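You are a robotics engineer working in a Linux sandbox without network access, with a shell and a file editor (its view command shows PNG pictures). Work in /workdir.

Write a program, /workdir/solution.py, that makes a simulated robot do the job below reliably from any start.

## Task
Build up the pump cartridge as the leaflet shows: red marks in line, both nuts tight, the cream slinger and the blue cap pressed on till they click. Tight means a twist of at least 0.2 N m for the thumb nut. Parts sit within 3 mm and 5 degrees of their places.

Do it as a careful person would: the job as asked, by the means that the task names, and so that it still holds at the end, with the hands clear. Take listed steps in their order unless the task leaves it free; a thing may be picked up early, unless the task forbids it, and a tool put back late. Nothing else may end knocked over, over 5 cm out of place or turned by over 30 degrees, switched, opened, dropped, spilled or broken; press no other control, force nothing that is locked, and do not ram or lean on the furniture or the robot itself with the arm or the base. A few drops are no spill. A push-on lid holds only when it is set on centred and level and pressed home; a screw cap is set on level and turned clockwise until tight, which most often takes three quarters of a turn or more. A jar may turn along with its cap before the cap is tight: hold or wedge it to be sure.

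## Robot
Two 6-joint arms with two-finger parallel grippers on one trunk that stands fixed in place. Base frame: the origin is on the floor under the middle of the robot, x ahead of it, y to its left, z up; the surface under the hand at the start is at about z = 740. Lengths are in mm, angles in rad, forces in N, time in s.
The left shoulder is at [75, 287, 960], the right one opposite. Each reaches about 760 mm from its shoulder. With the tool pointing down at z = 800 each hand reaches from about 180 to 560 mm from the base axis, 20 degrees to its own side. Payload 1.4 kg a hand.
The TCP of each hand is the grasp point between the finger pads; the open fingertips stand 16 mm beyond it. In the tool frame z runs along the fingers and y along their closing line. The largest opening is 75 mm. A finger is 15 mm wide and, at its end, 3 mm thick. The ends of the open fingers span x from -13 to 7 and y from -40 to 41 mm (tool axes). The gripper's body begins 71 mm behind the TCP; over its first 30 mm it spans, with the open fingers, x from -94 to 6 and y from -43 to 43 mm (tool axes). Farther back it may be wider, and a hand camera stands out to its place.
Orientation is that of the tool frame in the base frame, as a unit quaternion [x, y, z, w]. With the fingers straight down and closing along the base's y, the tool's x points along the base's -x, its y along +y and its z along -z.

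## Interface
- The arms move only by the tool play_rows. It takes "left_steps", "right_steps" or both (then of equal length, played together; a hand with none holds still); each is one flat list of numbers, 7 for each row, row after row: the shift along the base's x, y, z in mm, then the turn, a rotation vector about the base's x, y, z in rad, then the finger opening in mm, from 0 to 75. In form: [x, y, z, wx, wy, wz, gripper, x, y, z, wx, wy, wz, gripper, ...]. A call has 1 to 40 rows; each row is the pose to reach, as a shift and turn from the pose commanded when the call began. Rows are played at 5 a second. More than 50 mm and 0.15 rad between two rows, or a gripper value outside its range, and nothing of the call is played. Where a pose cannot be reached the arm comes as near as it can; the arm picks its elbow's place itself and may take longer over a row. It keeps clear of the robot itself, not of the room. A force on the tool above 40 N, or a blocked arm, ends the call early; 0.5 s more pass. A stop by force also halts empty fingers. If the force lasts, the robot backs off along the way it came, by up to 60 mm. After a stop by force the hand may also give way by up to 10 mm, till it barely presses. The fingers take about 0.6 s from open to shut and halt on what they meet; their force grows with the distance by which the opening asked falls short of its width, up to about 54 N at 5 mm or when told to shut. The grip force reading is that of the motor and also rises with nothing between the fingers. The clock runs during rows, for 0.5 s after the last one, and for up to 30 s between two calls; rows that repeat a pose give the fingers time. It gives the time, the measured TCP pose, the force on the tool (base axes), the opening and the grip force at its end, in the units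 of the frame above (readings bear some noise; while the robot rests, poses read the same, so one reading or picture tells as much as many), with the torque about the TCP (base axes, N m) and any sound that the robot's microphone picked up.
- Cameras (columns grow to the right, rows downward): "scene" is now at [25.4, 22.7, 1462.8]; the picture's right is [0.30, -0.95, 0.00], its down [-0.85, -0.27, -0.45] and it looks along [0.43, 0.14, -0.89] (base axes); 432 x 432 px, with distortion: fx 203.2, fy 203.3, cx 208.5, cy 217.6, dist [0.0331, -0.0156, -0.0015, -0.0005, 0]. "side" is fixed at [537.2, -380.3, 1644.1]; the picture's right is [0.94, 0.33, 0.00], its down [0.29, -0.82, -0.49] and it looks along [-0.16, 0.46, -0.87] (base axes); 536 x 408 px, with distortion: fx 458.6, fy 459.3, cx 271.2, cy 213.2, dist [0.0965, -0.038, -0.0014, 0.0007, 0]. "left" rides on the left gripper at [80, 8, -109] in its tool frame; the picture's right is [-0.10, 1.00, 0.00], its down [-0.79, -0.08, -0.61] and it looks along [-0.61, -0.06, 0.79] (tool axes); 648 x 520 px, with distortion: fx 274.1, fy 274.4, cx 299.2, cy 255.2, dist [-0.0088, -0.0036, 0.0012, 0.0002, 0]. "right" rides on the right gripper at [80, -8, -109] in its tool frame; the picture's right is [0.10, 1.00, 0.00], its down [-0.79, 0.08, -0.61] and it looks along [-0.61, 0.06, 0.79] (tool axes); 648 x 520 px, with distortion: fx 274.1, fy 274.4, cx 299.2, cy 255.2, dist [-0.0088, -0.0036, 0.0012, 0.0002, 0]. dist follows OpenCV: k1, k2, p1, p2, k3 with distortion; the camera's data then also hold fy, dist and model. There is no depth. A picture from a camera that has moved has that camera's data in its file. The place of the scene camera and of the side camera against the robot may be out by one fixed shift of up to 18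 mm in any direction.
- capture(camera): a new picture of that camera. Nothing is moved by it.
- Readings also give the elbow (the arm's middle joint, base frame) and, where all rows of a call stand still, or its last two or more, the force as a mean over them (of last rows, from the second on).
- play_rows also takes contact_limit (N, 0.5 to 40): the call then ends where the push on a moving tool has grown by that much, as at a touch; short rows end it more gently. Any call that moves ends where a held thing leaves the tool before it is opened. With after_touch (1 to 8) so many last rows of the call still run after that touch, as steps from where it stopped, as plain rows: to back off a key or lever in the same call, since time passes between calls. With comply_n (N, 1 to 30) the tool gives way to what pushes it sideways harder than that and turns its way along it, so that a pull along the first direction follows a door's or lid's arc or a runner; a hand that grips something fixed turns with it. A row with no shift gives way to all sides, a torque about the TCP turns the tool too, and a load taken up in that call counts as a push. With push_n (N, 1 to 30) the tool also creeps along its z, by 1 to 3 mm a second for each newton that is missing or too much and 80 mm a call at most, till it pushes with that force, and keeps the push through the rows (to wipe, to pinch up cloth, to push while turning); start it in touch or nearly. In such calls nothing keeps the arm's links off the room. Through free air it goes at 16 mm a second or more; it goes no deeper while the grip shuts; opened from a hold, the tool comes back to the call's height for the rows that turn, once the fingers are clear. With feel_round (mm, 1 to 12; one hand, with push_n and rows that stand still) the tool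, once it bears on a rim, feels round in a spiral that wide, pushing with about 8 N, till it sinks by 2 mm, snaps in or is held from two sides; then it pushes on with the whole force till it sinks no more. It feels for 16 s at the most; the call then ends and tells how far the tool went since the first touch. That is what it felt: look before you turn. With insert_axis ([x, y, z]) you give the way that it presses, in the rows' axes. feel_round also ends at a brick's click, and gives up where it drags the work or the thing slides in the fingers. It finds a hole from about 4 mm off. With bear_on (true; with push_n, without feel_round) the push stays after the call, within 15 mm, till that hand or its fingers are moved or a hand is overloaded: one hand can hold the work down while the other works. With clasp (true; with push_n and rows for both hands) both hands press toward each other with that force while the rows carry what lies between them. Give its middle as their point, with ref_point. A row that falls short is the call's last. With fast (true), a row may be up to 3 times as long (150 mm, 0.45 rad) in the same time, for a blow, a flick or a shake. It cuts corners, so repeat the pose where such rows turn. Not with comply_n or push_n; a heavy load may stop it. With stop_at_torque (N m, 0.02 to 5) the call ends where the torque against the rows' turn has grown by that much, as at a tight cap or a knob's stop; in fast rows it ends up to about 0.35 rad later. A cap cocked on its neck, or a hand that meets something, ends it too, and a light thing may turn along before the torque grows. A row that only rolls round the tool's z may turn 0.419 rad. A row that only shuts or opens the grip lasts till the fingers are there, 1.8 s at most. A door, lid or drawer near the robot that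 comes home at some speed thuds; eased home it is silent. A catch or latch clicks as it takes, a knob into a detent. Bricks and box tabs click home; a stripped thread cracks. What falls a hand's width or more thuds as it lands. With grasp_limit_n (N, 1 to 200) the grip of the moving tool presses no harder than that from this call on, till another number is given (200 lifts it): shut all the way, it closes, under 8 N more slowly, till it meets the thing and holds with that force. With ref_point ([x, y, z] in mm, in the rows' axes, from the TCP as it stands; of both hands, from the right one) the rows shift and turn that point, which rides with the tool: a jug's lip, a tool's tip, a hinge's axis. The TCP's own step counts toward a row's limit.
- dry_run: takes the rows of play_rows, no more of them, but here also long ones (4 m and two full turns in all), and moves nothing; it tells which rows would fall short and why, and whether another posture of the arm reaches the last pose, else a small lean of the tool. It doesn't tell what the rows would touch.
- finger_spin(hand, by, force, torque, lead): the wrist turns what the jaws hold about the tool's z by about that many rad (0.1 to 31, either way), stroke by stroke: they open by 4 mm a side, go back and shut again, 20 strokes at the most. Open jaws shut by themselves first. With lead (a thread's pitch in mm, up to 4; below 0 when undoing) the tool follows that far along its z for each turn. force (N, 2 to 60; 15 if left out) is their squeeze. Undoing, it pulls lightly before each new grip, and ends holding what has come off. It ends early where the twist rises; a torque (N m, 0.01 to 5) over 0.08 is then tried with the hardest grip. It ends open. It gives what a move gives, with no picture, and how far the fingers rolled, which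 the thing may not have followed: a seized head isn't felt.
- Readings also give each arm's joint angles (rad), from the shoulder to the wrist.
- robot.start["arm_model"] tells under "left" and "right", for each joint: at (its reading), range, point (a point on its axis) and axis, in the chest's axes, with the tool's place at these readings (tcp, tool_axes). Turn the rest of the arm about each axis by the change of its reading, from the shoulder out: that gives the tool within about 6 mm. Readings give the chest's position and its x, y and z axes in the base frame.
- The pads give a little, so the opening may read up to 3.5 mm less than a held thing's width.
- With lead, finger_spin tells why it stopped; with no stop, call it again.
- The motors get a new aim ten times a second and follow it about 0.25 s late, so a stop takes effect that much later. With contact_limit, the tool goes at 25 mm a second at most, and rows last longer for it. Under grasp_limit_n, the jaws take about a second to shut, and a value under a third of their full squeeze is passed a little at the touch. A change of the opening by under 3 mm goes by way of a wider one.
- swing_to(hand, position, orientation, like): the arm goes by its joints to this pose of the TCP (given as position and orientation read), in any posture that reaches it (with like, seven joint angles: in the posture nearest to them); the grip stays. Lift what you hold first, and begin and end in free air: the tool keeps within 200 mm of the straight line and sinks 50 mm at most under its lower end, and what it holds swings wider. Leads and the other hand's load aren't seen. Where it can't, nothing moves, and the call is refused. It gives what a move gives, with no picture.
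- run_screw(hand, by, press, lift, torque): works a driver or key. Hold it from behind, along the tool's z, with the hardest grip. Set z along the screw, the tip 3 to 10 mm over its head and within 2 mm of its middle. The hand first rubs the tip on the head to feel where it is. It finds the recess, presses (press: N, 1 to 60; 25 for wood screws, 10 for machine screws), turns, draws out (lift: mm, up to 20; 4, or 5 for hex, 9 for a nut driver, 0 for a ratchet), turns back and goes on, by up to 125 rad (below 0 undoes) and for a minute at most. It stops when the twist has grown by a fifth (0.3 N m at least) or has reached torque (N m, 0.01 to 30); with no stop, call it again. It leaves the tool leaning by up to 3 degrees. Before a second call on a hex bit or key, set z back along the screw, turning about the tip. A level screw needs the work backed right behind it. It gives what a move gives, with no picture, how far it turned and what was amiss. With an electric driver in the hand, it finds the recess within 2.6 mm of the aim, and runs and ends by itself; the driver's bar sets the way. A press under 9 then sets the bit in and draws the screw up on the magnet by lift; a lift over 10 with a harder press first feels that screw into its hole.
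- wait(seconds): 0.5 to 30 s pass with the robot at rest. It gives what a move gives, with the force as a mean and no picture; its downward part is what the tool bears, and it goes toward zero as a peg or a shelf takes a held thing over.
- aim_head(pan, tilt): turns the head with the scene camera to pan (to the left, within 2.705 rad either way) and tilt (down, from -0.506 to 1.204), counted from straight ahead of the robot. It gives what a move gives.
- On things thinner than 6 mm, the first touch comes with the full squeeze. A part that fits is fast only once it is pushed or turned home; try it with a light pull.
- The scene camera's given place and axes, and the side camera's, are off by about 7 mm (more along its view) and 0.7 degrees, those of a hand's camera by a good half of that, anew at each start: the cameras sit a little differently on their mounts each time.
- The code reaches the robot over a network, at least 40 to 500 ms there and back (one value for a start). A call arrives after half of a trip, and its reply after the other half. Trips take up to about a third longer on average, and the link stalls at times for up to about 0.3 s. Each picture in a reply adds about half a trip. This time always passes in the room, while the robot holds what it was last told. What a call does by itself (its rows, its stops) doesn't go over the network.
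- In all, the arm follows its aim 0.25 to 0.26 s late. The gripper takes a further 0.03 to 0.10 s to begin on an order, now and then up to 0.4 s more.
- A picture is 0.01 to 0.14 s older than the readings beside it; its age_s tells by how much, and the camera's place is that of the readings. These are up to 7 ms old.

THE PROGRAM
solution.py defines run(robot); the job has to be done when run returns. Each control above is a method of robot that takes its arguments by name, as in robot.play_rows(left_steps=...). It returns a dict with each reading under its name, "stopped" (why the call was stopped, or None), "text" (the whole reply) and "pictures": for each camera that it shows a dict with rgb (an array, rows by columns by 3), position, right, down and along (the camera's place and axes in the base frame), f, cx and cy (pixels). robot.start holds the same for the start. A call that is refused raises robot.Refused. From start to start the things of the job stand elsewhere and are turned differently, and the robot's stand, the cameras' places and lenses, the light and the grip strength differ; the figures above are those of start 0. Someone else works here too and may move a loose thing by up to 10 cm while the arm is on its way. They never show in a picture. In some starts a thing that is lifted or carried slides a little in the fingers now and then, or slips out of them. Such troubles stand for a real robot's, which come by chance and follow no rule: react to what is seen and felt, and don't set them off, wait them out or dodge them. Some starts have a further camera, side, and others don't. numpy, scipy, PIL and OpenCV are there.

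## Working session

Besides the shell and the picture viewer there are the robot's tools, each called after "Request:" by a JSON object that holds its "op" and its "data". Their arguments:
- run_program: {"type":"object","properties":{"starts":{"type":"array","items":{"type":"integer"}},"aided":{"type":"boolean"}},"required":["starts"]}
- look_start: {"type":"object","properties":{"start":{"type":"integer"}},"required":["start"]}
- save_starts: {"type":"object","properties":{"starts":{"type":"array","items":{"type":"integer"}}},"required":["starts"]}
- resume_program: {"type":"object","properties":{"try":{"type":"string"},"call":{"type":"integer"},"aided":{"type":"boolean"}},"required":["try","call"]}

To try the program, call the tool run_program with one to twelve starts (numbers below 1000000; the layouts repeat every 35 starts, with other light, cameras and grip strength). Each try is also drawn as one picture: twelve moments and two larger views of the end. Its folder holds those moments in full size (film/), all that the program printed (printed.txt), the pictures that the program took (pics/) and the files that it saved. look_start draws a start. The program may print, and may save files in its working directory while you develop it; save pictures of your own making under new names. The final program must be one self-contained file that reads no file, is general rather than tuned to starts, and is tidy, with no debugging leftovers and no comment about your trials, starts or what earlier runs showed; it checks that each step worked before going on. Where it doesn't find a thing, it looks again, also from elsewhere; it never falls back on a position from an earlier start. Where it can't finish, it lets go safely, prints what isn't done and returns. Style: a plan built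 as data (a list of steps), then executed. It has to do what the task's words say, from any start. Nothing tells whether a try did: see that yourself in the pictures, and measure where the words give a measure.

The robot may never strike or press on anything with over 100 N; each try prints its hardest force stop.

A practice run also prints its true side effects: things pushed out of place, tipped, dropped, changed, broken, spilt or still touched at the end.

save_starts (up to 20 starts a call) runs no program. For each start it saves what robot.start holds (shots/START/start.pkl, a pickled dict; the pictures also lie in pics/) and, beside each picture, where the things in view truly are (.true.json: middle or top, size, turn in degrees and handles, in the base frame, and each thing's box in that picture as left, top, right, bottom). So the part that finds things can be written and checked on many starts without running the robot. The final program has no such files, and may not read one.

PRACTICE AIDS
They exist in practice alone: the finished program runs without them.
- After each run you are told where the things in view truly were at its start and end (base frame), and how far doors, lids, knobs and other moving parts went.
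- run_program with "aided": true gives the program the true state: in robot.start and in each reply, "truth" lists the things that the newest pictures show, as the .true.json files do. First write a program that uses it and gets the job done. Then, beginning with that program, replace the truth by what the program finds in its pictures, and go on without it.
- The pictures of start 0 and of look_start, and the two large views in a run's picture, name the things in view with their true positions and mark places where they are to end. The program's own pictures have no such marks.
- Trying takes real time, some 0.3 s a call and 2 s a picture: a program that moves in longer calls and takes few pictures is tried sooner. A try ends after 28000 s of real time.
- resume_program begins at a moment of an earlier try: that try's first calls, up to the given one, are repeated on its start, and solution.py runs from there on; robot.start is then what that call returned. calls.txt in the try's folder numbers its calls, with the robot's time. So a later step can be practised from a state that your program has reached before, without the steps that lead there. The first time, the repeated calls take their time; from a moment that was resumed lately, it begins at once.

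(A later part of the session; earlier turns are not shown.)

```bash
cd /workdir; cat src/h_hands.py src/i_grips.py
```

```text
# ---------------------------------------------------------------- moving the arms

STIFFNESS = np.array([80.0, 80, 80, 12, 10, 10])  # N m for each rad that a joint is held off its aim
FRICTION = np.array([4, 9, -13, 9, 5, 6]) * 1e-3  # how far an aim may lead its joint before that moves
SHAKE = np.outer(np.r_[np.linspace(2.6, 0.9, 10) * (-1) ** np.arange(10), 0, 0], FRICTION)


class Trouble(Exception):
    """Something did not go as planned."""


class Stopped(Trouble):
    """A move ended early."""


class Hand(Arm):
    """An arm that can be moved. `goal` is the posture it was last sent to."""

    def __init__(self, world, name):
        super().__init__(world, name)
        self.goal, self.command, self.asked, self.width = self.q, pose(), WIDEST, 0.0
        self.bias, self.push = np.zeros(6), np.zeros(6)

    def read(self, reply):
        """Take in a reply. The tool's pose is given more finely than the joints, so it sharpens them."""
        q = np.delete(reply[self.name + "_joint angles"], 2)
        T = self.chain.forward(q)
        R = Rotation.from_quat(reply[self.name + "_orientation"]).as_matrix()
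        weights = np.repeat([1 / 0.08, 1 / 0.0008], 3)
        rest = np.r_[reply[self.name + "_position"] - T[:3, 3], rotvec(R @ T[:3, :3].T)] * weights
        J = self.chain.jacobian(q) * weights[:, None]
        self.moved(q + np.linalg.solve(J.T @ J + np.eye(6) / 0.0005 ** 2, J.T @ rest), reply[self.name + "_opening"])
        self.force, self.torque = (np.array(reply[self.name + key]) for key in ("_force", "_wrist_torque"))

    def stay(self):
        """Take the pose that the arm has come to as the commanded one."""
        self.goal, self.command = self.q, self.chain.forward(self.q)
        self.bias, self.push = np.zeros(6), np.zeros(6)

    def aim(self, q):
        """The pose that the soft joints must be told so that they come to q, bear their load and push as wanted."""
        load = self.chain.weight(q, self.held) - self.chain.weight(q)
        push = (self.push * np.repeat([1e-3, 1], 3)) @ self.chain.jacobian(q)
        T = self.chain.forward(np.clip(q + (push - load) / STIFFNESS, *(Chain.RANGE + (0.01, -0.01)).T))
        return pose(T[..., :3, 3] + self.bias[:3], rot(self.bias[3:]) @ T[..., :3, :3])

    def play(self, postures, opening=None, **options):
        """Go through the postures, one row each (more where a step is long)."""
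        world, postures = self.world, np.array(postures)
        if np.isnan(postures).any():
            raise Trouble(f"the {self.name} arm does not reach that far")
        self.asked = self.asked if opening is None else float(np.clip(opening, 0, WIDEST))
        poses = []
        for A, B in pairwise([self.command, *self.aim(postures)]):
            d = untwist(inv(A) @ B) / (3 if options.get("fast") else 1)
            count = 1 + int(max(norm(d[:3]) / 48, norm(d[3:]) / 0.146))
            poses += list(between(A, B, np.arange(1, count + 1) / count))
        for first in range(0, len(poses), 40):
            some, C = poses[first:first + 40], self.command
            rows = [(*(T[:3, 3] - C[:3, 3]), *rotvec(T[:3, :3] @ C[:3, :3].T), self.asked) for T in some]
            reply = world.robot.play_rows(**{self.name + "_steps": np.ravel(rows).tolist()}, **options)
            for arm in world.arms:
                arm.read(reply)
            self.command = some[-1]
            world.clicks += "click" in reply["text"]
            if reply["stopped"] or "out of reach" in reply["text"]:
                for arm in world.arms:
                    arm.stay()
                raise Stopped(reply["stopped"] or f"the {self.name} arm fell short")
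        self.goal = postures[-1]

    def paced(self, waypoints, pace):
        """Rows along a path of postures, at most `pace` mm apart, easing in and out."""
        dense = np.vstack([np.linspace(a, b, 16) for a, b in pairwise(waypoints)])
        T = self.chain.forward(dense)
        steps = np.maximum(norm(np.diff(T[:, :3, 3], axis=0), axis=1) / pace,
                           norm(rotvec((inv(T[:-1]) @ T[1:])[:, :3, :3]), axis=1) / 0.14)
        way = np.r_[0, np.cumsum(steps + 1e-9)]
        k = np.arange(int(way[-1]) + 3)
        ease = np.cumsum(np.minimum.reduce([(k + 1) / 2, (len(k) - k) / 3, np.ones(len(k))]))
        return np.transpose([np.interp(ease / ease[-1] * way[-1], way, joint) for joint in dense.T])

    def straight(self, *poses, pace=25.0):
        """Rows that take the tool along straight lines through the poses."""
        corners = [self.forward(self.goal), *poses]
        q = self.inverse(np.concatenate([between(A, B, np.linspace(0, 1, 7)) for A, B in pairwise(corners)]))
        if self.chain.room(q).min() < -0.02:
            raise Trouble(f"the {self.name} arm cannot go straight there")
        return self.paced(q, pace)

    def line(self, *poses, pace=25.0, opening=None):
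        self.play(self.straight(*poses, pace=pace), opening)

    def shake(self, rows, opening=None):
        """Play rows, then shake the joints free of their friction."""
        self.play([*rows, *(rows[-1] + SHAKE)], opening)

    def settle(self, rows, opening=None):
        """Play and shake in free air, and note how far from their aim the joints come to rest."""
        self.shake(rows, opening)
        J = self.chain.jacobian(self.q)
        off, usual = J @ (self.goal - self.q), np.repeat([1.2, 0.006], 3)
        self.bias = self.bias + np.clip(off - 0.75 * np.clip(off, -usual, usual), -4 * usual, 4 * usual)

    def way_to(self, q, opening=None):
        """Rows through free air to a posture. The other arm makes way if it has to."""
        other = self.world.other(self)
        for posture in [other.goal] + [rest_posture(other), RAISED_POSTURE] * (not other.held):
            if mutual_gap(self, q, other, posture, not other.held) > (-5 if other.held else 12):
                other.withdraw(posture)
                path = route(self, self.goal, q, max(self.opening, opening or 0))
                if path is not None:
                    return self.paced(path, 36 if self.held else 46)
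        raise Trouble(f"the {self.name} arm has no free way")

    def travel(self, q, opening=None):
        self.play([*self.way_to(q, opening), q], opening)

    def withdraw(self, q=None):
        """Go to a posture of rest."""
        q = rest_posture(self) if q is None else q
        if norm(q - self.goal) > 0.1:
            path = route(self, self.goal, q, self.opening)
            if path is None and q is RAISED_POSTURE:
                raise Trouble(f"the {self.name} arm is hemmed in")
            self.withdraw(RAISED_POSTURE) if path is None else self.play(self.paced(path, 46))

    def back_off(self):
        """Leave a tight place, straight up or backwards, whichever way has more room."""
        world, T = self.world, self.T
        self.goal, self.push = self.q, np.zeros(6)
        if free_gap(self, self.q, self.opening) > 15:
            return
        over_stand = world.things and norm(world.stand.centre - T[:3, 3]) < 110
        ends = [raised(T, max(CLEAR_HEIGHT + 20 - T[2, 3], 20) if over_stand else 40)]
        ends += [T @ pose(-back * Z) for back in ((20,) if self.held else (50,))]
        ends = [end for end in ends if self.chain.room(self.inverse(end)) > 0][:1 if self.held else 2]
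        bodies = [*world.bodies(self.held), world.other(self).body]
        if ends:
            self.line(max(ends, key=lambda end: hand_gap(between(T, end, np.linspace(0.1, 1, 8)), self.opening,
                                                         self.opening, bodies).sum()), pace=8)

    def make_room(self, point):
        """Withdraw if the empty hand is near a place where the other one is to work."""
        if not self.held and norm(self.T[:3, 3] - point) < 230:
            self.withdraw()

    def grip(self, opening):
        """Move the fingers alone, and give them time."""
        self.play([self.goal] * 4, opening)

    def look(self):
        picture = Picture(self.world.robot.capture(camera=self.name)["pictures"][self.name])
        picture.arm, picture.postures = self, [(arm.q, arm.opening) for arm in self.world.arms]
        self.world.place(picture, self)
        return picture

    def look_at(self, points, elevation, **wishes):
        """Go where the camera sees the points, and take a picture; None where there is no such place."""
        for q in viewpoints(self, points, elevation, **wishes)[:4]:
            path = route(self, self.goal, q, self.opening)
            if path is not None:
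                self.play([*self.paced(path, 46), q, q])
                return self.look()
        return None


# ---------------------------------------------------------------- choosing grips

STANDOFF = 45.0
LEAST_GAP = 1.0
MAKESHIFT = 50.0  # the cost of a grip that is only good for bringing a part nearer
LEANS = np.r_[angles(48), -np.array([41, 48, 49.5, 51, 54, 55.5, 57.5]) * DEG]  # finest for the farthest reach


@dataclass
class Grips:
    """Ways to hold a thing: the tool's poses in the thing's frame, with the width, the opening and the cost of each."""

    G: np.ndarray
    width: np.ndarray
    opening: np.ndarray
    cost: np.ndarray

    def __getitem__(self, k):
        return Grips(self.G[k], self.width[k], self.opening[k], self.cost[k])

    def best(self, count=1):
        order = np.argsort(self.cost)[:count]
        return self[order[np.isfinite(self.cost[order])]]

    def turned(self, kind):
        """The same grips on each side of the thing that is alike."""
        count = len(kind.symmetries)
        return Grips((kind.symmetries[:, None] @ self.G).reshape(-1, 4, 4),
                     *(np.tile(values, count) for values in (self.width, self.opening, self.cost)))

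    def __len__(self):
        return len(self.cost)


@lru_cache(None)
def grips_of(kind):
    found = []
    for across, width, middle, cost in kind.pinches:
        along = X if across[2] else -Z
        square = pose(middle, np.c_[np.cross(across, along), across, along])
        G = (square @ turn(Z, angles(2))[:, None] @ turn(Y, LEANS) @ pose(-PAD)).reshape(-1, 4, 4)
        fits, roomy = (hand_distance(apply(inv(G), kind.shape.cloud), width, width + more).min(1) > -0.5 for more in (6, 16))
        found += [(grip, width, min(width + (16 if wide else 7), WIDEST), cost) for grip, wide in zip(G[fits], roomy[fits])]
    return Grips(*(np.array(column, float) for column in zip(*found))).turned(kind)


def posture_cost(arm, poses, opening):
    """How awkward it is for the arm to go through each set of poses (endless where it can't)."""
    cost, far_links = np.zeros(len(opening)), link_balls(arm.world.other(arm), RAISED_POSTURE)
    for T in poses:
        some = np.flatnonzero(np.isfinite(cost))
        q = arm.inverse(T[some])
        room = arm.chain.room(q)
        able = room > 0.03
        cost[some[~able]] = np.inf
        some, q = some[able], q[able]
        gap = np.minimum(arm_gap(arm, q, opening[some]), ball_gap(hand_balls(arm, q, 40), far_links) - 35)
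        awkward = 3 * np.maximum(0.25 - room[able], 0) + np.where(gap > 0, np.maximum(10 - gap, 0) / 20, np.inf)
        cost[some] = np.maximum(cost[some], awkward)
    return cost


def gap_cost(gap, least=LEAST_GAP):
    return np.where(gap > least, 0.1 * np.maximum(4.5 - gap, 0) ** 2, np.inf)


def picking(arm, thing, T):
    """The grips of a thing that lies at T, at what they cost this arm."""
    grips, bodies = grips_of(thing.kind), arm.world.obstacles(thing)
    tools = T @ grips.G
    back, opening = tools @ pose(-STANDOFF * Z), grips.opening.copy()
    lean = np.pi - tilt_of(tools)
    cost = grips.cost + np.where(lean < 1.3, 0.3 * lean, np.inf)
    some = np.flatnonzero(np.isfinite(cost))
    cost[some] += posture_cost(arm, [tools[some], back[some], raised(tools[some], 30)], opening[some])
    some = np.flatnonzero(np.isfinite(cost))
    some = some[hand_gap(back[some], opening[some], opening[some], bodies) > 4]
    gap = np.zeros(len(cost))
    gap[some] = hand_gap(tools[some], grips.width[some], opening[some], bodies)
    tight = some[gap[some] < LEAST_GAP]
    opening[tight], cost[tight] = grips.width[tight] + 7, cost[tight] + 0.6
    gap[tight] = hand_gap(tools[tight], grips.width[tight], opening[tight], bodies)
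    return Grips(grips.G, grips.width, opening, cost + gap_cost(gap))


def hold_cost(kind, G, opening):
    """How poorly fingers that close from this opening at each of these poses would hold a part."""
    points, normals = kind.shape.skin
    local = apply(inv(G), points).astype(np.float32)
    x, y, z = np.moveaxis(local, -1, 0)
    depth = np.minimum.reduce([TIP - z, 7 - x, 0.76 * (x - np.interp(z, CUTS[0], CUTS[1]))])
    cost = gap_cost(hand_distance(local, opening[:, None], opening[:, None]).min(1) + 1)
    for margin in (0, 2, 4):
        between_pads, touches = (depth > margin) & (np.abs(y) < opening[:, None] / 2), []
        for side in (1, -1):
            out = np.where(between_pads, side * y, -99)
            share = np.exp(2.5 * (out - out.max(1, keepdims=True)))
            share /= share.sum(1, keepdims=True)
            on_flat = np.clip(((share * depth).sum(1, keepdims=True) - margin - 1) / 2, 0, 1)
            touches.append((share @ points, unit((1 - on_flat) * (share @ normals) + on_flat * side * G[:, :3, 1])))
        (one, facing), (other, opposite) = touches
        line = unit(one - other + 1e-3)
        wedge, skewed = norm(facing + opposite, axis=1), norm(line - (facing - opposite) / 2, axis=1)
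        swing = kind.mass * norm(np.cross(kind.shape.centre - one, line), axis=1) / 25
        cost += np.where(between_pads.any(1), np.minimum(3 * wedge ** 2 + 2 * skewed ** 2 + swing ** 2, 3), 3)
    return cost


def improvised(arm, thing):
    """Grips of any slant for a part that lies too far off or too hemmed in for the usual ones, bred from random ones."""
    points, normals = thing.shape.skin
    outward, count = thing.centre - arm.chain.points[0], 30000
    traits = RANDOM.uniform((-0.9, 0, -1.2, 0, 0, 0, 12), (0.9, 1.15, 1.2, 0, 0, 0, WIDEST), (count, 7))
    traits[:, 6] = np.minimum(traits[:, 6], 2 * thing.shape.radius + 12)
    bodies, kept, costs = arm.world.obstacles(thing), traits[:0], np.zeros(0)

    def tools(traits):
        yaw, lean, roll = traits[:, :3].T
        return (pose(traits[:, 3:6]) @ turn(Z, np.arctan2(outward[1], outward[0]) + yaw) @ turn(Y, -lean) @ DOWN
                @ turn(Z, roll) @ pose(-PAD))

    touched, across = RANDOM.integers(len(points), size=count), tools(traits)[:, :3, 1]
    facing = (normals[touched] @ thing.T[:3, :3].T * across).sum(1)
    traits[:, 3:6] = apply(thing.T, points[touched]) - (np.sign(facing) * (traits[:, 6] / 2 - 5))[:, None] * across
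    traits = traits[np.abs(facing) > 0.7]
    for stray in np.linspace(1.5, 0.3, 8):
        traits = traits[np.isfinite(posture_cost(arm, [tools(traits)], traits[:, 6]))][:3000]
        traits = traits[hand_gap(tools(traits), traits[:, 6], traits[:, 6], [thing.body], 1) > 0][:500]
        T, opening = tools(traits), traits[:, 6]
        gap = hand_gap(T, opening - 12, opening, bodies)
        cost = np.minimum(gap_cost(gap), 3 + np.abs(gap - LEAST_GAP) / 2) + hold_cost(thing.kind, inv(thing.T) @ T, opening)
        cost += posture_cost(arm, [T, T @ pose(-STANDOFF * Z), raised(T, 30)], opening)
        order = np.argsort(np.r_[costs, cost])[:25]
        kept, costs = np.r_[kept, traits][order], np.r_[costs, cost][order]
        traits = np.repeat(kept, 16, 0)
        traits = traits + stray * RANDOM.normal(0, (0.07, 0.04, 0.09, 2, 2, 1.2, 2), traits.shape)
        traits[:, 6] = np.clip(traits[:, 6], 12, WIDEST)
    return Grips(inv(thing.T) @ tools(kept), kept[:, 6] - 10, kept[:, 6], np.where(costs < 8, MAKESHIFT + costs, np.inf))


def placing(arm, grips, thing, seat, lowest, highest, lean_cost=1.0, least=0.0):
    """The grips at what they cost this arm for lowering a thing from one height over its seat to another."""
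    tools, opening = seat @ grips.G, np.minimum(grips.width + 5, WIDEST)
    lean = np.pi - tilt_of(tools)
    cost = grips.cost + np.where(lean < 1.6, lean_cost * lean * (1 + lean), np.inf)
    some = np.flatnonzero(np.isfinite(cost))
    cost[some] += posture_cost(arm, [raised(tools[some], h) for h in (lowest, highest)], opening[some])
    gap, bodies = np.where(np.isfinite(cost), 5.0, least), arm.world.obstacles(thing)
    for height in lowest + np.array([0, 7, 15, 28, 45]):
        some = np.flatnonzero(gap > least)
        gap[some] = np.minimum(gap[some], hand_gap(raised(tools[some], height), grips.width[some], opening[some], bodies))
    return Grips(grips.G, grips.width, grips.opening, cost + gap_cost(gap, least))


def on_any_side(grips, kind):
    """The cost of each grip when the thing may be put down with any of its like sides forward."""
    count = len(kind.symmetries)
    return np.tile(grips.cost.reshape(count, -1).min(0), count)


@dataclass
class Meeting:
    """Where one hand passes a thing to the other: the giver's posture and the taker's grip."""

    cost: float
    q: np.ndarray = None
    grip: Grips = None


def meeting(giver, held, wanted, count=2500):
    """The best way to pass a thing from the giver's grip into one of the wanted grips of the other hand."""
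    taker = giver.world.other(giver)
    tools, opening = inv(held.G) @ wanted.G, np.minimum(wanted.width + 12, wanted.opening)
    bulk = HAND_BALLS[HAND_BALLS[:, 2] < -30]
    own = spread(bulk, held.width + 12), bulk[:, 3]
    some = np.flatnonzero(np.isfinite(wanted.cost))
    some = some[ball_gap((apply(tools[some], spread(bulk, opening[some])), bulk[:, 3]), own) > 5]
    some = some[np.argsort(wanted.cost[some] + tools[some, 2, 2])][:400]
    fingers = [(gripper(round(width)), pose()) for width in (held.width, min(held.width + 8, WIDEST))]
    gap = np.minimum.reduce([hand_gap(pose(ahead * Z) @ tools[some] @ pose(-back * Z), wanted.width[some], opening[some],
                                      fingers, floor=-np.inf) for ahead, back in ((0, 0), (10, 0), (0, 10))])
    cost = wanted.cost[some] + 2 * gap_cost(gap - 0.5)
    keep = np.argsort(cost)[:min(60, np.isfinite(cost).sum())]
    if len(keep) == 0:
        return Meeting(np.inf)
    pick = RANDOM.choice(keep, count)
    some, cost = some[pick], cost[pick]
    side = giver.chain.side
    yaw, pitch, spin = RANDOM.uniform((-110, -10, -180), (10, 100, 180), (count, 3)).T * DEG
    place = RANDOM.uniform((330, -110, 830), (480, 110, 990), (count, 3))
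    T = pose(place) @ turn(Z, side * yaw) @ turn(Y, -pitch) @ DOWN @ turn(Z, spin)
    pairs = [(T, T @ tools[some]), (T @ pose(-STANDOFF * Z), T @ tools[some] @ pose(-STANDOFF * Z))]
    cost = cost + (place[:, 2] - 830) / 150
    for one, other in pairs:
        able = np.flatnonzero(np.isfinite(cost))
        q, p = giver.inverse(one[able]), taker.inverse(other[able])
        room = np.minimum(giver.chain.room(q), taker.chain.room(p))
        cost[able] += np.where(room > 0.06, 2 * np.maximum(0.3 - room, 0), np.inf)
        able, q, p = able[room > 0.06], q[room > 0.06], p[room > 0.06]
        gaps = [mutual_gap(giver, q, taker, p, False)]
        for arm, posture in ((giver, q), (taker, p)):
            gaps += [arm_gap(arm, posture, 40), body_gap(hand_balls(arm, posture, 40), arm.world.obstacles()) - 25]
        cost[able[np.minimum.reduce(gaps) < 5]] = np.inf
    k = cost.argmin()
    grip = Grips(wanted.G[some[k]], wanted.width[some[k]], opening[some[k]], cost[k])
    return Meeting(cost[k], giver.inverse(T[k]), grip)


def stroke(arm, nut):
    """The longest clockwise turn that the arm can give a nut in one grip: its worth, that grip and the angle."""
    grips = placing(arm, grips_of(NUT), nut, nut.T, 0, 30, 3)
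    cost = np.where(grips.width > 20, grips.cost, np.inf).reshape(ROUND, -1)
    q = arm.inverse(nut.T @ grips.G).reshape(ROUND, -1, 6)
    worst, best = cost, (-np.inf, None, 0)
    step_cost = np.where(norm(q - np.roll(q, 1, 0), axis=2) < 0.7, np.roll(cost, 1, 0), np.inf)
    for count in range(1, 13):
        worst = np.maximum(worst, np.roll(step_cost, count - 1, 0))
        best = max(best, (3 * np.log(count) - worst.min(), grips[worst.argmin()], angles(ROUND)[count]),
                   key=lambda option: option[0])
    return best
```

```bash
cd /workdir; cat src/j_survey.py src/k_handle.py src/z_run.py
```

```text
# ---------------------------------------------------------------- taking stock of the bench

# Where the cameras go for a view of the whole bench: x, y, z, and the tool's yaw and pitch in degrees.
OUTLOOKS = {"left": [(260, 200, 1000, -60, 5), (230, 60, 1020, -25, -5), (330, 20, 1010, -15, 15),
                     (400, 150, 1010, -10, 15), (420, 330, 1010, 0, 15), (390, 480, 1010, 10, 15),
                     (335, 590, 1010, 32, 14), (230, 500, 1030, 10, -5), (220, 290, 1030, 0, -10)],
            "right": [(220, -290, 1030, 0, -10), (420, -290, 1010, 0, 15), (400, -150, 1010, 10, 15),
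                      (330, -20, 1010, 15, 15), (230, -60, 1020, 25, -5), (260, -200, 1000, 60, 5)]}
LOOSE_PARTS = [PLATES, ROTORS, [NUT, NUT, BUSH], [SLINGER], [CAP], [VALVE], [SHORT_VANE] * 2,
               [LONG_VANE] * 2, [WASHER] * 2, [PIN] * 2]
FIXTURES = [STAND, LEAFLET, PARTS_TRAY, PLATE_TRAY]


def sweep(world):
    """Pictures of the whole bench from both hands."""
    pictures = []
    for arm in world.arms:
        world.other(arm).withdraw()
        for x, y, z, yaw, pitch in OUTLOOKS[arm.name] * (arm.held is None):
            T = flat(x, y, z, yaw * DEG) @ turn(Y, -pitch * DEG) @ DOWN @ pose(-arm.chain.mount[:3, 3])
            arm.travel(arm.chain.inverse(T), 2)
            pictures.append(arm.look())
            sight_fixtures(world, pictures[-1], np.array([x + 120, y, TABLE]))
    world.right.withdraw()
    return pictures


def calibrate(world, pictures):
    """Learn the arms' errors afresh from the fingertips and the fixtures that the pictures show."""
    now = [(arm.q, arm.opening) for arm in world.arms]
    world.P[:] = 0
    world.P[:len(world.doubt), :len(world.doubt)] = world.doubt
    for thing in world.things:
        thing.reset(flat(*thing.T[:2, 3], TABLE, yaw_of(thing.T)), scatter((10, 10, 0.1), (0.02, 0.02, 2)))
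    if world.things:
        pictures = sorted(pictures, key=lambda picture: picture.distance(world.stand.centre))
    for k, picture in enumerate(pictures):
        for arm, posture in zip(world.arms, picture.postures):
            arm.moved(*posture)
        arm = picture.arm
        arm.slacken(0)
        if sum(earlier.arm is arm for earlier in pictures[:k]) < 3:
            world.sight(picture, arm, arm, Fingertips(arm.opening))
        for thing in world.things:
            world.sight(picture, arm, thing, thing.shape, 0.45 if thing.kind is STAND else 0.3)
    for arm, posture in zip(world.arms, now):
        arm.moved(*posture)


def find_fixture(world, kind, pictures, area):
    """The pictures don't agree yet, so the stand is sought in single ones."""
    best = Finding()
    known = [thing.body for thing in world.things if thing.kind.colour is not WOOD]
    for spot in islice(spots(kind, pictures, known, area), 4):
        singles = [[view.picture] for view in best_views(pictures, spot[:3, 3], 100, [], 3)]
        for some in singles if kind is STAND else [pictures]:
            best = max(best, identify([kind], spot, some, world.bodies(), 15), key=lambda finding: finding.merit)
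            if best.merit > (0.62 if kind is STAND else 0.4):
                return best
    return best


def ring(centre, diameter):
    return centre + turn(Z, angles(8))[:, :3, 0] * diameter / 2


def by_nearness(world, point):
    """The arms that hold nothing, the one nearer to the point first."""
    return sorted((arm for arm in world.arms if not arm.held), key=lambda arm: norm(arm.chain.points[0] - point))


def sight_fixtures(world, picture, point):
    for thing in world.things:
        if thing.kind in (STAND, PARTS_TRAY, PLATE_TRAY) and norm(thing.centre - point) < thing.shape.radius + 70:
            world.sight(picture, picture.arm, thing, thing.shape)


def close_looks(world, point, diameter, elevations=(75, 40, 40)):
    """Pictures of a place from near by and from several sides."""
    pictures = []
    for arm in by_nearness(world, point):
        world.other(arm).make_room(point)
        for elevation in elevations[len(pictures):]:
            picture = arm.look_at(ring(point, diameter + 15), elevation, floor=TABLE + 75,
                                  taken=[taken.T[:3, 3] for taken in pictures])
            if picture:
                sight_fixtures(world, picture, point)
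                pictures.append(picture)
        if len(pictures) == len(elevations):
            break
    return pictures


def is_plain(finding, pictures):
    """Whether a finding leaves no doubt of what the thing is and which way round it lies."""
    if finding.merit < 0.45 or tilt_of(finding.T) > 0.1:
        return False
    return finding.kind not in MARKED or mark_evidence(finding.kind, finding.T, pictures) > 15


def find_loose(world, kinds, pictures, area=True, least=0.18):
    """Add those of some kinds of one colour that the world model lacks and the pictures show."""
    missing = list(kinds)
    for thing in world.things:
        if thing.kind in missing:
            missing.remove(thing.kind)
    known = [thing.body for thing in world.things if thing.kind.colour is not WOOD]
    doubtful = []

    def accept(finding):
        gap = gap_below(finding.kind.shape, finding.T, world.bodies())
        if finding.kind in missing and gap > -4:
            missing.remove(finding.kind)
            world.add(finding.kind, raised(finding.T, -min(gap, 3)), scatter(3, 3)).merit = finding.merit

    for spot in islice(spots(kinds[0], pictures, known, world.bench * area), len(missing) + 3 if missing else 0):
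        point, sought = spot[:3, 3], list(dict.fromkeys(missing))
        if any(thing.shape.hull.distance(apply(inv(thing.T), [point])) < 3 for thing in world.things if thing.kind in kinds):
            continue
        finding = identify(sought, spot, pictures, world.bodies())
        if not is_plain(finding, pictures):
            close = close_looks(world, point, kinds[0].size[0])
            for spot in islice(spots(kinds[0], close, known, within(point, 50)), 1 if close else 0):
                closer = identify(sought, spot, close, world.bodies(), 8)
                finding = closer if closer.merit > min(finding.merit, 0.6) - 0.2 else finding
        if finding.merit > 0.35:
            accept(finding)
        elif finding.merit > least:
            doubtful.append(finding)
        if not missing:
            return
    for finding in sorted(doubtful, key=lambda finding: -finding.merit):
        accept(finding)


def find_fixtures(world, pictures):
    world.things.clear()
    calibrate(world, pictures)
    for kind in FIXTURES:
        area = bench_outline(pictures)
        for thing in world.things:
            area &= norm(GRID - thing.centre, axis=2) > 150
        finding = find_fixture(world, kind, pictures, area)
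        if finding.merit < 0.25:
            raise Trouble(f"the {kind.name} is not to be seen")
        world.add(kind, finding.T, scatter(2, 2)).merit = finding.merit
        if kind in (STAND, FIXTURES[-1]):
            calibrate(world, pictures)
    stand = world.stand
    either_way = [(STAND, T) for T in stand.T @ turn(Z, angles(2))]
    if recognise(either_way, scatter(1, 0.5), pictures, []).T[:3, 0] @ stand.T[:3, 0] < 0:
        stand.reframe(turn(Z, np.pi))
    world.bench = bench_outline(pictures)
    outline = GRID[world.bench > 0][:, :2].astype(np.float32)
    square = turn(Z, wrap(cv2.minAreaRect(outline)[2] * DEG, np.pi / 2))
    world.wall = square @ pose((0, (outline @ square[:2, 1]).min() + 5, 0))


def find_parts(world, pictures):
    tray, = world.all(PARTS_TRAY)
    for kind, nests in NESTS.items():
        for T in tray.T @ nests:
            if len(world.all(kind)) < 2 and all(norm(thing.T[:3, 3] - T[:3, 3]) > 15 for thing in world.all(kind)):
                finding = recognise([(kind, T)], scatter((1.5, 1.5, 0.5), 1), pictures, world.bodies(), False)
                if finding.merit > 0.3:
                    world.add(kind, finding.T, scatter(2, 2)).merit = finding.merit
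    for kinds in LOOSE_PARTS:
        find_loose(world, kinds, pictures)


def within(point, radius):
    return norm(GRID[..., :2] - point[:2], axis=2) < radius


def seek_stand(world):
    """Find the stand again after it has moved a little."""
    stand = world.stand
    pictures = close_looks(world, stand.T[:3, 3], 240, (70, 50))
    for spot in islice(spots(STAND, pictures, [], within(stand.centre, 140)), 1 if pictures else 0):
        finding = identify([STAND], spot, pictures, [], 10)
        if finding.merit > 0.3:
            yaw = yaw_of(stand.T) + wrap(yaw_of(finding.T) - yaw_of(stand.T), np.pi)
            stand.reset(flat(*finding.T[:2, 3], TABLE, yaw), scatter((3, 3, 0.1), (0.02, 0.02, 1.5)))
            world.sight(pictures[-1], pictures[-1].arm, stand, stand.shape)


def seek(world, kind, point):
    """Look for a part round the place where it was last, in ever wider circles."""
    kinds, = [kinds for kinds in LOOSE_PARTS if kind in kinds]
    point, count = np.r_[point[:2], TABLE + 15], len(world.all(kind))
    for diameter in kind.size[0] + np.array([60, 220]):
        pictures = close_looks(world, point, diameter, (75, 50, 50))
        if pictures:
            find_loose(world, kinds, pictures, within(point, diameter / 2 + 20), 0.3)
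        if len(world.all(kind)) > count:
            return


# ---------------------------------------------------------------- taking, passing on and putting down

def held_grip(arm):
    """The grip that the arm has on what it holds."""
    sound = any(width == arm.width and cost < MAKESHIFT for _, width, _, cost in arm.held.kind.pinches)
    return Grips(inv(arm.held.local)[None], *np.array([[arm.width], [arm.width], [0.0 if sound else np.inf]]))


def sighted(world, picture, thing):
    least = 0.18 if thing.kind.colour is BROWN else 0.38 if thing.kind in PLATES else 0.28
    return picture is not None and world.sight(picture, picture.arm, thing, thing.shape, least).quality >= least


def may_have_slid(thing, shift, angle):
    """Allow for a held thing having slid along the pads and swung between them."""
    thing.loosen(scatter((shift, 0.15, shift), (0.7, angle, 0.7), inv(thing.local) @ pose(PAD)))


def sight_held(arm, picture):
    """Find the held thing in the fingers, where it may have slid a little, or more if the picture says so."""
    world, thing = arm.world, arm.held
    may_have_slid(thing, 1.2, 4)
    plain, doubt = world.sight(picture, picture.arm, thing, thing.shape, np.inf).quality, world.P.copy()
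    may_have_slid(thing, 4, 12)
    if world.sight(picture, picture.arm, thing, thing.shape, np.inf).quality < plain + 0.12:
        world.P = doubt
    return sighted(world, picture, thing)


def reach_for(arm, thing, grip):
    """Bring the open fingers round a thing, looking at it twice on the way."""
    world = arm.world

    def tool(back):
        return thing.T @ grip.G @ pose(-back * Z)

    arm.settle(arm.way_to(arm.inverse(tool(STANDOFF)), grip.opening), grip.opening)
    standing = thing.parent is None and abs(thing.T[2, 2]) > 0.995
    if thing.parent is None:
        thing.loosen(scatter(2.5, 3, pose(thing.shape.centre)))
    if standing and thing.kind not in (STAND, *NESTS):
        foot = apply(thing.T, thing.shape.corners)[:, 2].min()
        world.rest(thing, thing.T[2, 3] - foot + (TABLE if foot < TABLE + 7.5 else TABLE + 15))
    for back in (18, 0):
        picture = arm.look()
        sight_fixtures(world, picture, thing.centre)
        if not sighted(world, picture, thing) and back:
            if thing.parent is None:
                world.lose(thing)
            raise Trouble(f"the {thing.kind.name} is not where it was")
        arm.settle(arm.straight(tool(back + 16), tool(back), pace=12))


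def close_on(arm, thing, grip):
    """Shut the fingers, make sure that the thing is between them, and reckon where it now sits."""
    before = inv(arm.T) @ thing.T
    arm.play([arm.goal] * 6, 0)
    width = arm.opening
    if not max(grip.width - 4, 1.2) < width < grip.width + 2.5:
        arm.grip(grip.opening)
        if thing.parent is None:
            arm.world.lose(thing)
        raise Trouble(f"the fingers shut to {width} mm and missed the {thing.kind.name}")
    off = untwist(pose(-PAD) @ before @ grip.G @ pose(PAD)) * (1, 0, 1, 0, 1, 0)
    thing.reset(pose(PAD) @ twist(off) @ pose(-PAD) @ inv(grip.G), scatter(0.15, 0.5), arm)
    may_have_slid(thing, 0.7, 2)
    arm.held, arm.width = thing, grip.width


def pick(arm, thing, grip):
    reach_for(arm, thing, grip)
    close_on(arm, thing, grip)
    arm.line(raised(arm.forward(arm.goal), 30), pace=8)


def let_go(arm, opening, parent=None):
    """Take the strain out of the arm and open the fingers."""
    thing, arm.held = arm.held, None
    thing.attach(parent)
    arm.push = np.zeros(6)
    arm.play([arm.q] * 2)
    arm.grip(opening)


def pass_on(giver, plan):
    """Hand the held thing to the other arm."""
    world, thing = giver.world, giver.held
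    taker = world.other(giver)
    giver.settle(giver.way_to(plan.q))
    sight_held(giver, giver.look())
    reach_for(taker, thing, plan.grip)
    close_on(taker, thing, plan.grip)
    giver.held = None
    giver.grip(giver.width + 8)
    giver.line(giver.forward(giver.goal) @ pose(-STANDOFF * Z), pace=12)
    taker.line(taker.forward(taker.goal) @ pose(-STANDOFF / 2 * Z))


def on_bench(world, points):
    cells = np.round((points[..., :2] - GRID[0, 0, :2]) / CELL).astype(int).clip(0, np.array(GRID.shape[:2]) - 1)
    return world.bench[cells[..., 0], cells[..., 1]].all(-1)


def reach_of(arm, points):
    return norm((points - arm.chain.points[0])[..., :2], axis=-1)


def resting_places(arm, taker, keep_free=()):
    """Poses of the tool that put the held thing on a free place in the taker's reach: upright, or else as it hangs."""
    world, thing = arm.world, arm.held
    shape, grip, (tray,) = thing.shape, held_grip(arm), world.all(PLATE_TRAY)
    places = RANDOM.uniform((180, -450, TABLE), (600, 620, TABLE), (5000, 3))
    on_tray = np.all(np.abs(apply(inv(tray.T), places)[:, :2]) < tray.kind.size[:2] / 2 - shape.radius - 8, axis=1)
    on_tray &= norm(places - apply(tray.T, TRAY_SLOT), axis=1) > 25
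    gap = np.min([other.hull.distance(apply(inv(T), places + (8 + 15 * on_tray[:, None]) * Z))
                  + 99 * on_tray * (other is tray.shape) for other, T in [*world.obstacles(), *keep_free]], 0) - shape.radius
    places[:, 2] += 15 * on_tray
    worth = np.minimum(gap, 45) - sum(np.maximum(np.abs(reach_of(hand, places) - 340) - 80, 0) / 3 for hand in (arm, taker))
    worth[~on_bench(world, ring(places[:, None], 2 * shape.radius + 40)) | (gap < 3)] = -np.inf
    chosen = []
    while len(chosen) < 25 and np.isfinite(worth).any():
        chosen.append(pose(places[worth.argmax()]))
        worth[norm(places - chosen[-1][:3, 3], axis=1) < 40] = -np.inf
    for attitude in (pose(), DOWN @ pose(R=thing.local[:3, :3])):
        lying = attitude @ pose(-shape.centre)
        lying = raised(lying, -apply(lying, shape.corners)[:, 2].min())
        ways = Grips(turn(Z, angles(24)) @ lying @ grip.G, *np.repeat([grip.width, grip.width, [0]], 24, axis=1))
        for place in chosen:
            yield from place @ RANDOM.permutation(placing(arm, ways, thing, place, 0, 60).best(24).G)[:4]


def set_down(arm, tool):
    """Put the held thing down. If it is not upright it may roll over, so it has to be looked for."""
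    thing, sure = arm.held, len(held_grip(arm).best())
    arm.settle(arm.way_to(arm.inverse(raised(tool, 60))))
    arm.settle(arm.straight(raised(tool, 6)))
    arm.line(raised(tool, -4), pace=3)
    let_go(arm, arm.width + 14)
    arm.line(raised(tool, 60), pace=15)
    if tilt_of(thing.T) > 0.15 or not sure:
        arm.world.lose(thing)


def plan_slide(world):
    """The shift that brings the stand into easy reach of the arms, and the parts that lie in its way."""
    stand, shifts = world.stand, np.array(list(product(range(-260, 1, 10), range(-150, 151, 10), [0])))
    nearer, farther = np.sort([reach_of(arm, stand.T[:3, 3] + shifts) for arm in world.arms], axis=0)
    cost = np.maximum(nearer - 425, 0) / 15 + np.maximum(farther - 480, 0) / 80 + norm(shifts, axis=1) / 300
    touched = {}
    for thing in world.things[1:]:
        points, ways = apply(inv(stand.T) @ thing.T, thing.shape.cloud)[:, :2], (shifts @ stand.T[:3, :2])[:, None]
        gaps = np.array([(np.abs(points - share * ways) - STAND.size[:2] / 2).max(2).min(1) for share in np.arange(9) / 8])
        touched[thing] = gaps.min(0) < np.minimum(gaps[0] - 0.5, 22)
        cost[touched[thing]] += np.inf if thing.kind in FIXTURES else 1.5
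    return shifts[cost.argmin()], [thing for thing in touched if touched[thing][cost.argmin()]]


def cheapest(options):
    """Of some entries that begin with a set of grips: the best grip of all, with the rest of its entry."""
    grips, *rest = min(options, key=lambda option: option[0].cost.min())
    if not len(grips.best()):
        raise Trouble("no hand can get at it")
    return grips.best()[0], *rest


def slide_stand(world, shift):
    """Slide the stand by its block or, a short way at a time as it may swing round, by a stud."""
    stand = world.stand
    options = [(picking(arm, stand, stand.T), arm) for arm in world.arms]
    for grips, arm in options:
        grips.cost += picking(arm, stand, shifted(stand.T, shift)).cost
    grip, arm = cheapest(options)
    if grip.width < 10:
        shift = unit(shift) * min(norm(shift), 70)
    reach_for(arm, stand, grip)
    close_on(arm, stand, grip)
    try:
        arm.push = np.r_[12 * unit(shift), 0, 0, 0]
        arm.line(shifted(arm.forward(arm.goal), shift), pace=7)
    finally:
        let_go(arm, grip.opening)
        stand.reset(flat(*stand.T[:2, 3], TABLE, yaw_of(stand.T)), scatter((4, 4, 0.1), (0.02, 0.02, 4)))
        world.lose(stand)
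    arm.line(arm.T @ pose(-STANDOFF * Z), pace=12)


def run(robot):
    fitter, left_to_do = Fitter(robot), list(PLAN)
    try:
        fitter.persist(fitter.survey)
        with suppress(Trouble):
            fitter.persist(fitter.bring_stand_near)
        while left_to_do:
            fitter.persist(fitter.carry_out, left_to_do[0])
            left_to_do.pop(0)
        print("The cartridge is built up.")
    except (Trouble, robot.Refused) as trouble:
        print(f"Stopped: {trouble}. Not done: " + ", ".join(step.kind.name for step in left_to_do))
    with suppress(Trouble, robot.Refused):
        fitter.persist(fitter.leave)
```

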